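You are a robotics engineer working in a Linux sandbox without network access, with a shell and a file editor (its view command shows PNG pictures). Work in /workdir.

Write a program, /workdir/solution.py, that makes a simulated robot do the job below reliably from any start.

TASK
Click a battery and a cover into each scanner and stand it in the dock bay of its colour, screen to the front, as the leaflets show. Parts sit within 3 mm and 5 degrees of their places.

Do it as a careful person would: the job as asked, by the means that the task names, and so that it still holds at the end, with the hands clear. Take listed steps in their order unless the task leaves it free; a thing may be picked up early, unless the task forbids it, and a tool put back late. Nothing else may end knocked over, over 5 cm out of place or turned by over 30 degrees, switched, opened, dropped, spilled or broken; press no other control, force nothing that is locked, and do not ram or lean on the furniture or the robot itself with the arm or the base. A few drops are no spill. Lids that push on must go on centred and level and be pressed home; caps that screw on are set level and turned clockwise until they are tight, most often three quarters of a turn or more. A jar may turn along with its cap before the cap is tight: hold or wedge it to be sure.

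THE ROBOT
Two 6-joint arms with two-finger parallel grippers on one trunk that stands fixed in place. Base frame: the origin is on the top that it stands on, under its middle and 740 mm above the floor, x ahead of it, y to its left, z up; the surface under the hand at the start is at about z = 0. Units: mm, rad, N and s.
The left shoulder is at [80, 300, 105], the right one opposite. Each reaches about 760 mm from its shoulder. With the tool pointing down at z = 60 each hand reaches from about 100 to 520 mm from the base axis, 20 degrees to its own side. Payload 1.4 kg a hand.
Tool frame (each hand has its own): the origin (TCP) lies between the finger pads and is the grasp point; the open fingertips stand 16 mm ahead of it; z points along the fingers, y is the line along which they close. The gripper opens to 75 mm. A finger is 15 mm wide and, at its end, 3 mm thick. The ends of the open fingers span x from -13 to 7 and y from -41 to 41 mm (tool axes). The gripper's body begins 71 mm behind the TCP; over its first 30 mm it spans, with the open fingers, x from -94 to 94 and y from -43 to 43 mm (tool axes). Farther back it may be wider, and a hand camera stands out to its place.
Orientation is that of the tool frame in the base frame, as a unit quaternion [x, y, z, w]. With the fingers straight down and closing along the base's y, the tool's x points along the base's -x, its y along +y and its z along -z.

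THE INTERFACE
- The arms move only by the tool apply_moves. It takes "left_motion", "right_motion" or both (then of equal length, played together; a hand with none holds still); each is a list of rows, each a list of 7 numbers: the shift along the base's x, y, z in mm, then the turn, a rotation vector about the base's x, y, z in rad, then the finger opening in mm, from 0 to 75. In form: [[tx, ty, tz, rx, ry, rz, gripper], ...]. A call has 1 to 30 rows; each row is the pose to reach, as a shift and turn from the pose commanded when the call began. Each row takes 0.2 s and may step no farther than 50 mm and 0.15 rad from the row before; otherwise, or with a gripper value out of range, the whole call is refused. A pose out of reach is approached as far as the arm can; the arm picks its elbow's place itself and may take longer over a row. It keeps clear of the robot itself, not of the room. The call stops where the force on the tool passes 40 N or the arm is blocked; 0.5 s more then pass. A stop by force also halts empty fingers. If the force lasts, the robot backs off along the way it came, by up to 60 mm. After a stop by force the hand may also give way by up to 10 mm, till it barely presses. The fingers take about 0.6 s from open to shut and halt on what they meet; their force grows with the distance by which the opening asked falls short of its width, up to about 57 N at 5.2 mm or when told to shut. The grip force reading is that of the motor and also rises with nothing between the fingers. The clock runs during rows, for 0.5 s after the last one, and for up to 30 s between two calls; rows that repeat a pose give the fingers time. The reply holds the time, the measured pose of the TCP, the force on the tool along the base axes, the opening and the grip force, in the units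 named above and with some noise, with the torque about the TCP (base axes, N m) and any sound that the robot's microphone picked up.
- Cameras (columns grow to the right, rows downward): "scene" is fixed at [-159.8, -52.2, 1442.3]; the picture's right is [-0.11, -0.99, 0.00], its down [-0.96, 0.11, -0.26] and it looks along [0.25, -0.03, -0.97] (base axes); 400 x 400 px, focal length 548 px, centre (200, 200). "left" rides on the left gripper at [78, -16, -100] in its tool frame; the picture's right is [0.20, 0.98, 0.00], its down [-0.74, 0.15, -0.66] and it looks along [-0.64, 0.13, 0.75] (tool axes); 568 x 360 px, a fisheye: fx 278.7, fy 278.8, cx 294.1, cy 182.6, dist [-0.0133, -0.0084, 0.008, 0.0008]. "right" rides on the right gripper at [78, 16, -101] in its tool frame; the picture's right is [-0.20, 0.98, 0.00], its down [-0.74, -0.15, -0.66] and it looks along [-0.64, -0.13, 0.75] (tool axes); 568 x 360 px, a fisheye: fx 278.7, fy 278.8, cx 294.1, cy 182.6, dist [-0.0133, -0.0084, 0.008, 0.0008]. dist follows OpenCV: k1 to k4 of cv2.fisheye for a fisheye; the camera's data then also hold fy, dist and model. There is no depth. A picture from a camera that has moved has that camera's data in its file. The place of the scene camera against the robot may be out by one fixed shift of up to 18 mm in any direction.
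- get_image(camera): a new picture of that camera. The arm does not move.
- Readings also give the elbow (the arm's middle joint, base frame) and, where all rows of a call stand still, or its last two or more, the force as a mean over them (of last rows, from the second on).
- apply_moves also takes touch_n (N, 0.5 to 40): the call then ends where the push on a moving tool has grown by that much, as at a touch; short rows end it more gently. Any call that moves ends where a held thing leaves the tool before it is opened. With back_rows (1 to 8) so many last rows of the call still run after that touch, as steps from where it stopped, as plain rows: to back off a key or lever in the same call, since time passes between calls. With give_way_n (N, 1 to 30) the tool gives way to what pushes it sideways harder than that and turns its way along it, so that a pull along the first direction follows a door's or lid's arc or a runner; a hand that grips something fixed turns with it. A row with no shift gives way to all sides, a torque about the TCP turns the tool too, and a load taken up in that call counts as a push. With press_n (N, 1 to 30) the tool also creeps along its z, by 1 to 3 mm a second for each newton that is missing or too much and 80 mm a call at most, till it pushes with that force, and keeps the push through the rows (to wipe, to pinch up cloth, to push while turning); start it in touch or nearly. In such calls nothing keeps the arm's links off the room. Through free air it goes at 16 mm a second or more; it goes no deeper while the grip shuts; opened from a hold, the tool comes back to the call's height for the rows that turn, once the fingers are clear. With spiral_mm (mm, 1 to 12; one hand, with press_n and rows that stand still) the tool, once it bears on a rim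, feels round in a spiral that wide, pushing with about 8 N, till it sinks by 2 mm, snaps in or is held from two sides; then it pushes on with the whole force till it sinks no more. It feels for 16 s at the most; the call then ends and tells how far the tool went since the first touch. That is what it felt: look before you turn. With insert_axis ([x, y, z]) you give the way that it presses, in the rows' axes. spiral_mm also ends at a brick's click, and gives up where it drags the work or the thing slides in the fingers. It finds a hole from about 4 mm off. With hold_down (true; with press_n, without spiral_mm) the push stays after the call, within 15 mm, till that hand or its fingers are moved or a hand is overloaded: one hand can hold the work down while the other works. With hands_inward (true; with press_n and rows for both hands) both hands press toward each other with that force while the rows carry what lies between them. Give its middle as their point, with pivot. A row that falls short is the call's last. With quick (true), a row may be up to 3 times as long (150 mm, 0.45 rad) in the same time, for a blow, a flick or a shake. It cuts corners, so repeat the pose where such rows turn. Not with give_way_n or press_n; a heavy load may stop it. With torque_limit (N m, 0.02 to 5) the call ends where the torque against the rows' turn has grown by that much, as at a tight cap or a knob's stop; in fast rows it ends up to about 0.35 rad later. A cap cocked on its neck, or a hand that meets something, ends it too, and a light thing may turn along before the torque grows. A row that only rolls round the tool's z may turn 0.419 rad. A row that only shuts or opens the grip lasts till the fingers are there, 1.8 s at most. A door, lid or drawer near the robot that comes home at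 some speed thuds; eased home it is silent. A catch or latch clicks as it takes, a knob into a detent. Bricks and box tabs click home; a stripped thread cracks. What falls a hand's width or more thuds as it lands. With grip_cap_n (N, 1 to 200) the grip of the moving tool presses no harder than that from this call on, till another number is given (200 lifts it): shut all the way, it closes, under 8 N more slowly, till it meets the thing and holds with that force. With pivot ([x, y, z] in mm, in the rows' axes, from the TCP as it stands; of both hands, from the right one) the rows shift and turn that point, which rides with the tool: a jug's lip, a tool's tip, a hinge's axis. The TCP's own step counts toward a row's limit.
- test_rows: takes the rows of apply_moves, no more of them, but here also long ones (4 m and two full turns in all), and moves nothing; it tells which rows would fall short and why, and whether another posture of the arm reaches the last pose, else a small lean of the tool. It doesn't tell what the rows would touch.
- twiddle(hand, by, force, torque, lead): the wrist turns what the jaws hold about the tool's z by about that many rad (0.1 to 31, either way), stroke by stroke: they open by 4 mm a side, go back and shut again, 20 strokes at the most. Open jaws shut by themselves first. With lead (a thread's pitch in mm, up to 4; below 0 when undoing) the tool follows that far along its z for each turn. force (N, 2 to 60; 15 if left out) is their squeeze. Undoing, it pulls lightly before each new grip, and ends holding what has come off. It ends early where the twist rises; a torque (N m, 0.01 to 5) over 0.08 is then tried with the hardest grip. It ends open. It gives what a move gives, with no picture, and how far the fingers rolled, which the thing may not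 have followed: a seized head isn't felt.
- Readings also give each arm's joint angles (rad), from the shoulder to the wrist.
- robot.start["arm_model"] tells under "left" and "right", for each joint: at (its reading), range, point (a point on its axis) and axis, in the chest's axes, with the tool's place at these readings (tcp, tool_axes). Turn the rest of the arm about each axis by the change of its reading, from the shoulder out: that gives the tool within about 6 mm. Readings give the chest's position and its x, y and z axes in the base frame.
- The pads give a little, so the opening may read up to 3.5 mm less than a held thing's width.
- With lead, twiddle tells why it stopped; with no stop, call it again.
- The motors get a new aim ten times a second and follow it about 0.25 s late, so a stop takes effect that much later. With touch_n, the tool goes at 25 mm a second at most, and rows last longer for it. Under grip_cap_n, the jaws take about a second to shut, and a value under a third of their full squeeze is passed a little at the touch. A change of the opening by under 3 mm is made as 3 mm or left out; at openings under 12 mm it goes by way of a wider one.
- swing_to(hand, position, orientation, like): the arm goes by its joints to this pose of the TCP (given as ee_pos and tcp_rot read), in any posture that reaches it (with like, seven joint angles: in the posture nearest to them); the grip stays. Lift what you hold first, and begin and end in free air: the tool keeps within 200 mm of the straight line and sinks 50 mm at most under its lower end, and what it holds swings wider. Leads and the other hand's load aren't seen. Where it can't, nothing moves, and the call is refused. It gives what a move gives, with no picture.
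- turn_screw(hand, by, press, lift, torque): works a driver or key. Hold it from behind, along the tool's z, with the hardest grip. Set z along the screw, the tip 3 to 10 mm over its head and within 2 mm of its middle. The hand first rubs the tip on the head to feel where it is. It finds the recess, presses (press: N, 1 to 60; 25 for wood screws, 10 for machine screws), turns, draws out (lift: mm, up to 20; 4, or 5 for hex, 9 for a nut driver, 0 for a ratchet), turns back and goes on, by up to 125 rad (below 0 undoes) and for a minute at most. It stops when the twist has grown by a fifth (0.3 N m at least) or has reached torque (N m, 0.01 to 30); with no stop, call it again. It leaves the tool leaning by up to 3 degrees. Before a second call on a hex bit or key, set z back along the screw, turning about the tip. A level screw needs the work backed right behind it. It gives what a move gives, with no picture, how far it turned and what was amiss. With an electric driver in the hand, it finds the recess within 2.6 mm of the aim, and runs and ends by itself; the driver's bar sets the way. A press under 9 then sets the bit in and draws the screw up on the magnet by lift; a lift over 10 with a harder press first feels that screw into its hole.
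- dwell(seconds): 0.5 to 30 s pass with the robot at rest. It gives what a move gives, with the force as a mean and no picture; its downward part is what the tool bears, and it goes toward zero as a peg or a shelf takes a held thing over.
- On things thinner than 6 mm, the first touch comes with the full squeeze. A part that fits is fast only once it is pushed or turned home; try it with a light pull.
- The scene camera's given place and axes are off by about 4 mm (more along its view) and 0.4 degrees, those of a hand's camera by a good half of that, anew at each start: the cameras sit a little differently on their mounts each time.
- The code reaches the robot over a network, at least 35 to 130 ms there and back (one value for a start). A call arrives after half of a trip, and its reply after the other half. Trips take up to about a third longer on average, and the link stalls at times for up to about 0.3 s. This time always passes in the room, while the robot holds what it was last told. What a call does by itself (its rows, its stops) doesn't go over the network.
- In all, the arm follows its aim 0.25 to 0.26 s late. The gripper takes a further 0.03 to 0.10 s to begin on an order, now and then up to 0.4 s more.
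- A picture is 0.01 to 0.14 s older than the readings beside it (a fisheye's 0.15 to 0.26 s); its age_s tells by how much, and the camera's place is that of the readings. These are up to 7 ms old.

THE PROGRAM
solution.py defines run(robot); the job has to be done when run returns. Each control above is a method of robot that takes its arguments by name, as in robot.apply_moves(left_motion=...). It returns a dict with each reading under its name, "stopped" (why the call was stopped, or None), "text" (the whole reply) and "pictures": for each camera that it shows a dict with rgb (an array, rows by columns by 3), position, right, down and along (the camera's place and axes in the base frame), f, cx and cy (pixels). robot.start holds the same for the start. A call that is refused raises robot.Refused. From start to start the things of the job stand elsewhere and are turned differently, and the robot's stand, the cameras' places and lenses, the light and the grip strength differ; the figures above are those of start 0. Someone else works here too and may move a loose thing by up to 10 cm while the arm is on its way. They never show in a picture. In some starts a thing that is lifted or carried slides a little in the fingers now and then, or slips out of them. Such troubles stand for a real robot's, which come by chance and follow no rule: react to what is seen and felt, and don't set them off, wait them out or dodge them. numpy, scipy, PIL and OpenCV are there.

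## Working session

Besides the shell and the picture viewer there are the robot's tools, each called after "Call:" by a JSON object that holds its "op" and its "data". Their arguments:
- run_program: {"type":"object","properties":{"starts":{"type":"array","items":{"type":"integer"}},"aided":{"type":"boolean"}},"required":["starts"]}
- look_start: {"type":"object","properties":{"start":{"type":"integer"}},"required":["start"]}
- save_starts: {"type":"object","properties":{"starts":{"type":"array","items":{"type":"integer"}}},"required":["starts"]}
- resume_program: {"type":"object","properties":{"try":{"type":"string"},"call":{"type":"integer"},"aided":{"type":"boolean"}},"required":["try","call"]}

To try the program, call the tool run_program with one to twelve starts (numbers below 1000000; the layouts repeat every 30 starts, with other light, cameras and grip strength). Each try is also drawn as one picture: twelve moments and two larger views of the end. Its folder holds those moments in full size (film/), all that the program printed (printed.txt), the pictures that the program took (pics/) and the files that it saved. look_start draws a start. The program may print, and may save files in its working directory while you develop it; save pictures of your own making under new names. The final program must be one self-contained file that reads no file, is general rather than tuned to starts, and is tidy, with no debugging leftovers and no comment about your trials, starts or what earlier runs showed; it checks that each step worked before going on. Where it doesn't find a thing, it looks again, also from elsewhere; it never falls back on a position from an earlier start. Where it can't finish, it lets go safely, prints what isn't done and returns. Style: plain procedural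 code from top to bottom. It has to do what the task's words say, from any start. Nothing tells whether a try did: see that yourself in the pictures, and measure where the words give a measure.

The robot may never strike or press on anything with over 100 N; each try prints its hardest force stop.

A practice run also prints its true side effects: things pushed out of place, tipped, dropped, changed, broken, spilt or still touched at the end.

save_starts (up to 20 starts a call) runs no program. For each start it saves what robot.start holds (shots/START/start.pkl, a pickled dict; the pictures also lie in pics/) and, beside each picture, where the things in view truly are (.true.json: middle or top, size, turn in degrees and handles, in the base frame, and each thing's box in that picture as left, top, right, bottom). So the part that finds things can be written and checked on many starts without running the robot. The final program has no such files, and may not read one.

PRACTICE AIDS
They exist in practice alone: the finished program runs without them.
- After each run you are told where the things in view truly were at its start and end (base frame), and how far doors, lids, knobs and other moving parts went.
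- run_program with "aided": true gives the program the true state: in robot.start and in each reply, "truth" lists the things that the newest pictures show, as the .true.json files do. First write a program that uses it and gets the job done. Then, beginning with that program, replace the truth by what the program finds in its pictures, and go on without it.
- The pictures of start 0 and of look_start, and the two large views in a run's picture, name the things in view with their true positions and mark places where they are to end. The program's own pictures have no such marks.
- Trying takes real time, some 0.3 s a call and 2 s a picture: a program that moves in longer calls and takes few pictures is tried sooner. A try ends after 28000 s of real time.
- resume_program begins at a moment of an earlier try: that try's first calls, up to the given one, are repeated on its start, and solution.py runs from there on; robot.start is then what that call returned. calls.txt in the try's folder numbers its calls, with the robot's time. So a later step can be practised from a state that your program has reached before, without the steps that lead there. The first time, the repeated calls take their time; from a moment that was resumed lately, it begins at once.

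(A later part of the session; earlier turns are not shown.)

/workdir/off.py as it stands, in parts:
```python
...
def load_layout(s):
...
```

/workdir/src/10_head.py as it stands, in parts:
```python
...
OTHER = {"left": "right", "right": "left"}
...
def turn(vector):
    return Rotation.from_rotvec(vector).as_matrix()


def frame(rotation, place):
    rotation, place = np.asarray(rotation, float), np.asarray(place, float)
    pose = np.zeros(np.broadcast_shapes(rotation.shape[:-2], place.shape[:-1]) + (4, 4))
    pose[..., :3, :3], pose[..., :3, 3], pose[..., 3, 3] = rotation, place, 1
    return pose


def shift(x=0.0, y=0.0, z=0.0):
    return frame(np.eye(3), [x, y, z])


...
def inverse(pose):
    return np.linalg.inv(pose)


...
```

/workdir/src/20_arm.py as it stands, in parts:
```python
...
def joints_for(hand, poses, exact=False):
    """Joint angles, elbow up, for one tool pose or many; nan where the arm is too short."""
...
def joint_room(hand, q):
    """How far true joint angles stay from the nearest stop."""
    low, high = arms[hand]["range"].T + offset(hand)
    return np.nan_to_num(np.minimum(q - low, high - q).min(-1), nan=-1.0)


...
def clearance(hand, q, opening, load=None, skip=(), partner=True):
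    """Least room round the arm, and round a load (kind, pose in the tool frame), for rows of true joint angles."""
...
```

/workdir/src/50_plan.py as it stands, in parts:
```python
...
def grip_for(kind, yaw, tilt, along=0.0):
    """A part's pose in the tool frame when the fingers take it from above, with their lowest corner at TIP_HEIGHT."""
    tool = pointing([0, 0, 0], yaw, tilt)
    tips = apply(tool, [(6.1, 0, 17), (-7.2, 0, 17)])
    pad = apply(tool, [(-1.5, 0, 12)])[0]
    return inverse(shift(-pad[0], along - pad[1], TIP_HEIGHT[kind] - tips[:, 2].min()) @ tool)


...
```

View /workdir/tmp/a.png

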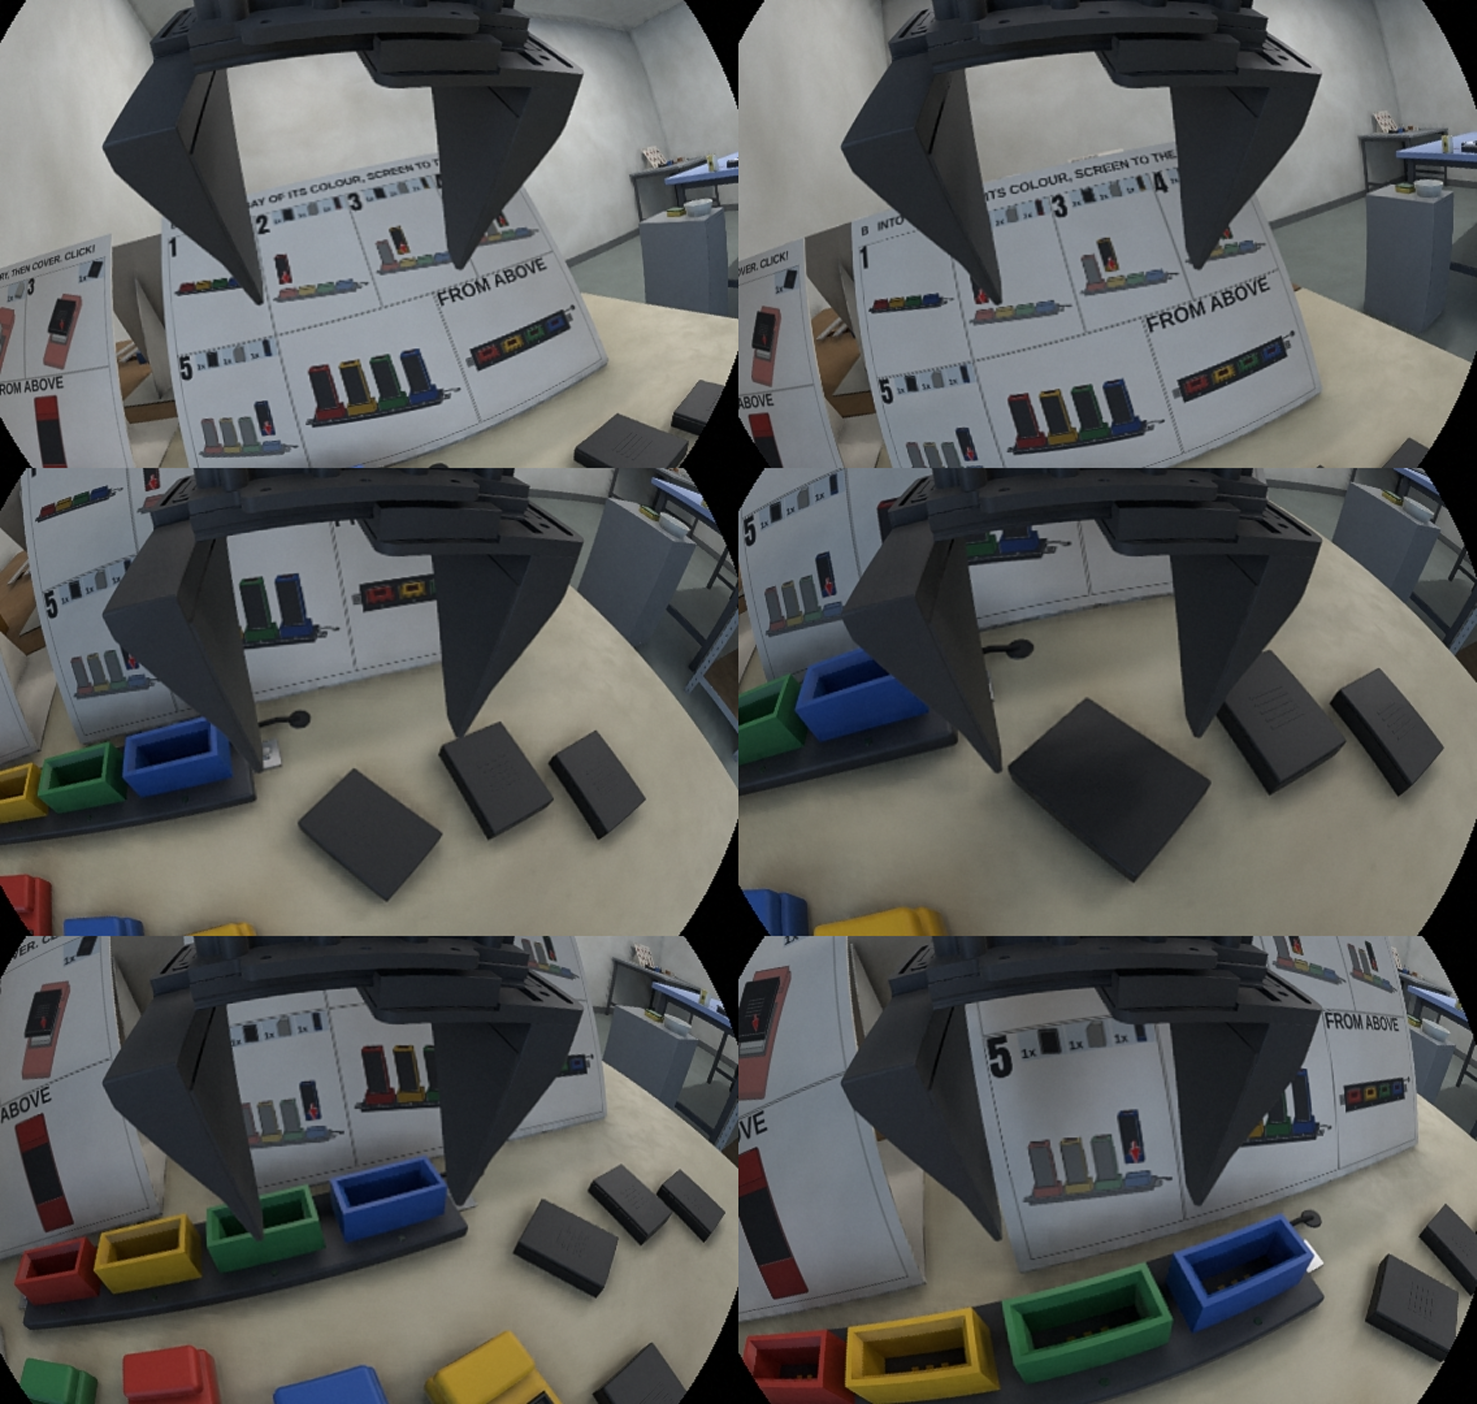

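```bash
cd /workdir && cat > tmp/t12.py <<'EOF'
exec(open('/workdir/off.py').read())
st=load_layout(7)
def grip_b(phi,h,zc=9.):
    z=np.array([0,-np.sin(phi),np.cos(phi)]); x=np.array([0,-np.cos(phi),-np.sin(phi)]); y=np.cross(z,x)
    return inverse(frame(np.c_[x,y,z],np.array([0,h,zc])-8*z))
import itertools
for giver in ('left',):
 for tilt in (0,-12,12):
  for phi in (55,45,65):
    GA=grip_for('scanner',np.pi/2,np.radians(tilt),-12); GB=grip_b(np.radians(phi),32)
    P=np.array(list(itertools.product(range(170,351,30),range(-90,91,30),range(110,261,30),range(-40,41,20),range(30,91,10))),float)
    poses=frame(turn(np.outer(np.radians(P[:,3]+180),[0,0,1]))@turn(np.outer(np.radians(P[:,4]),[1,0,0])),P[:,:3])
    t=time.time()
    qa=joints_for(giver,poses@inverse(GA)); qb=joints_for(OTHER[giver],poses@inverse(GB))
    qa2=joints_for(giver,poses@inverse(GA)@shift(z=-50)); qb2=joints_for(OTHER[giver],poses@inverse(GB)@shift(z=-50))
    r=np.min([joint_room(giver,qa),joint_room(giver,qa2),joint_room(OTHER[giver],qb),joint_room(OTHER[giver],qb2)],0)
    o=np.argsort(-r)[:300]
    ca=clearance(giver,qa[o],56,('scanner',GA),partner=False); cb=clearance(OTHER[giver],qb[o],75,partner=False)
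    ok=o[(ca>25)&(cb>25)]
    print(tilt,phi,len(P),(r>0.15).sum(),'%.1fs'%(time.time()-t))
    for i in ok[:3]: print('   ',P[i],'%.2f'%r[i],qa[i],qb[i])
    low=np.flatnonzero((P[:,2]<=140)); i=low[r[low].argmax()]; print('  low',P[i],'%.2f'%r[i],qa[i],qb[i])
EOF
python3 tmp/t12.py
```

```text
0 55 10290 2155 0.3s
    [170.   0. 200.   0.  60.] 0.78 [ 0.95 -0.57  2.24  0.52  1.04 -0.34] [ 0.95 -0.57  2.16  0.5   1.01 -0.3 ]
    [200.   0. 170.   0.  60.] 0.73 [ 0.83 -0.48  2.31  0.41  0.95 -0.43] [ 0.83 -0.5   2.24  0.4   0.91 -0.37]
    [200.   0. 200.   0.  60.] 0.73 [ 0.83 -0.48  2.18  0.53  0.95 -0.43] [ 0.83 -0.49  2.11  0.51  0.91 -0.37]
  low [230.   0. 140.   0.  60.] 0.66 [ 0.73 -0.37  2.35  0.3   0.87 -0.51] [ 0.73 -0.4   2.29  0.29  0.83 -0.44]
0 45 10290 1979 0.3s
    [170.   0. 230.   0.  70.] 0.71 [ 0.89 -0.66  2.31  0.36  0.93 -0.27] [ 0.96 -0.52  2.01  0.6   1.03 -0.29]
    [170.   0. 200.   0.  60.] 0.67 [ 0.95 -0.57  2.24  0.52  1.04 -0.34] [ 0.89 -0.68  2.36  0.23  0.91 -0.21]
    [170.   0. 230.   0.  60.] 0.67 [ 0.95 -0.54  2.11  0.63  1.04 -0.34] [ 0.89 -0.66  2.23  0.33  0.91 -0.21]
  low [230.  30. 140.   0.  60.] 0.61 [ 0.63 -0.44  2.38  0.41  0.79 -0.6 ] [ 0.77 -0.37  2.44 -0.13  0.8  -0.26]
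0 65 10290 2149 0.3s
    [230.   0. 140.   0.  60.] 0.70 [ 0.73 -0.37  2.35  0.3   0.87 -0.51] [ 0.8  -0.31  2.11  0.55  0.96 -0.51]
    [170.   0. 170.   0.  60.] 0.69 [ 0.95 -0.58  2.36  0.4   1.04 -0.34] [ 1.01 -0.47  2.1   0.63  1.12 -0.35]
    [200.  30. 170.   0.  60.] 0.68 [ 0.72 -0.56  2.33  0.52  0.86 -0.52] [ 0.97 -0.31  2.    0.58  1.09 -0.37]
  low [260. -30. 110.   0.  60.] 0.72 [ 0.74 -0.16  2.32  0.11  0.88 -0.5 ] [ 0.62 -0.28  2.18  0.54  0.84 -0.67]
-12 55 10290 2246 0.3s
    [230.   0. 140.   0.  70.] 0.73 [ 0.75 -0.35  2.32  0.34  0.9  -0.52] [ 0.81 -0.3   2.1   0.54  0.97 -0.5 ]
    [260.   0. 140.   0.  70.] 0.71 [ 0.67 -0.25  2.24  0.37  0.84 -0.59] [ 0.73 -0.21  2.02  0.57  0.92 -0.57]
    [170.   0. 170.   0.  70.] 0.70 [ 0.96 -0.55  2.33  0.44  1.06 -0.35] [ 1.02 -0.45  2.09  0.62  1.13 -0.34]
  low [260. -30. 110.   0.  70.] 0.73 [ 0.75 -0.15  2.29  0.16  0.9  -0.51] [ 0.64 -0.27  2.17  0.53  0.86 -0.65]
-12 45 10290 2259 0.3s
    [200.   0. 170.   0.  70.] 0.75 [ 0.85 -0.46  2.28  0.45  0.97 -0.44] [ 0.85 -0.49  2.23  0.39  0.93 -0.36]
    [170.   0. 200.   0.  70.] 0.74 [ 0.96 -0.54  2.21  0.56  1.06 -0.35] [ 0.96 -0.55  2.15  0.49  1.03 -0.29]
    [170. -30. 170.   0.  70.] 0.73 [ 1.04 -0.45  2.29  0.36  1.13 -0.3 ] [ 0.86 -0.66  2.31  0.48  0.94 -0.35]
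  low [230.   0. 140.   0.  70.] 0.68 [ 0.75 -0.35  2.32  0.34  0.9  -0.52] [ 0.75 -0.39  2.28  0.28  0.85 -0.43]
-12 65 10290 2042 0.3s
    [230.   0. 110.   0.  60.] 0.80 [ 0.82 -0.25  2.25  0.46  1.04 -0.56] [ 0.8  -0.31  2.23  0.43  0.96 -0.51]
    [260.   0. 110.   0.  60.] 0.79 [ 0.74 -0.16  2.17  0.49  0.99 -0.64] [ 0.72 -0.21  2.15  0.45  0.9  -0.58]
    [170.   0. 140.   0.  60.] 0.76 [ 1.03 -0.43  2.27  0.55  1.17 -0.39] [ 1.01 -0.48  2.23  0.52  1.12 -0.35]
  low [230.   0. 110.   0.  60.] 0.80 [ 0.82 -0.25  2.25  0.46  1.04 -0.56] [ 0.8  -0.31  2.23  0.43  0.96 -0.51]
12 55 10290 1741 0.3s
    [170.   0. 230.   0.  60.] 0.66 [ 0.86 -0.69  2.34  0.33  0.9  -0.26] [ 0.95 -0.54  2.02  0.61  1.01 -0.3 ]
    [170.   0. 200.   0.  50.] 0.64 [ 0.93 -0.59  2.26  0.49  1.01 -0.34] [ 0.87 -0.7   2.37  0.24  0.89 -0.22]
    [170.   0. 230.   0.  50.] 0.64 [ 0.93 -0.57  2.13  0.6   1.01 -0.34] [ 0.87 -0.67  2.24  0.34  0.89 -0.22]
  low [230.  30. 140.   0.  50.] 0.59 [ 0.6  -0.46  2.4   0.39  0.76 -0.6 ] [ 0.75 -0.39  2.46 -0.13  0.79 -0.27]
12 45 10290 1421 0.3s
    [170.   0. 230.   0.  60.] 0.66 [ 0.86 -0.69  2.34  0.33  0.9  -0.26] [ 0.89 -0.66  2.23  0.33  0.91 -0.21]
    [170.   0. 260.   0.  60.] 0.66 [ 0.86 -0.66  2.21  0.43  0.9  -0.26] [ 0.89 -0.62  2.09  0.43  0.91 -0.21]
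    [170.   0. 200.   0.  60.] 0.59 [ 0.86 -0.7   2.46  0.22  0.9  -0.26] [ 0.89 -0.68  2.36  0.23  0.91 -0.21]
  low [230.   0. 140.   0.  60.] 0.49 [ 0.65 -0.44  2.57 -0.06  0.71 -0.39] [ 0.67 -0.46  2.48 -0.04  0.71 -0.32]
12 65 10290 1922 0.3s
    [170.   0. 200.   0.  50.] 0.79 [ 0.93 -0.59  2.26  0.49  1.01 -0.34] [ 0.93 -0.59  2.17  0.51  1.   -0.31]
    [200.   0. 170.   0.  50.] 0.71 [ 0.81 -0.51  2.33  0.38  0.92 -0.42] [ 0.81 -0.52  2.25  0.41  0.9  -0.38]
    [200.   0. 200.   0.  50.] 0.71 [ 0.81 -0.5   2.21  0.5   0.92 -0.42] [ 0.81 -0.5   2.12  0.52  0.9  -0.38]
  low [230.   0. 140.   0.  50.] 0.64 [ 0.71 -0.39  2.38  0.27  0.84 -0.5 ] [ 0.71 -0.42  2.31  0.3   0.82 -0.45]
```

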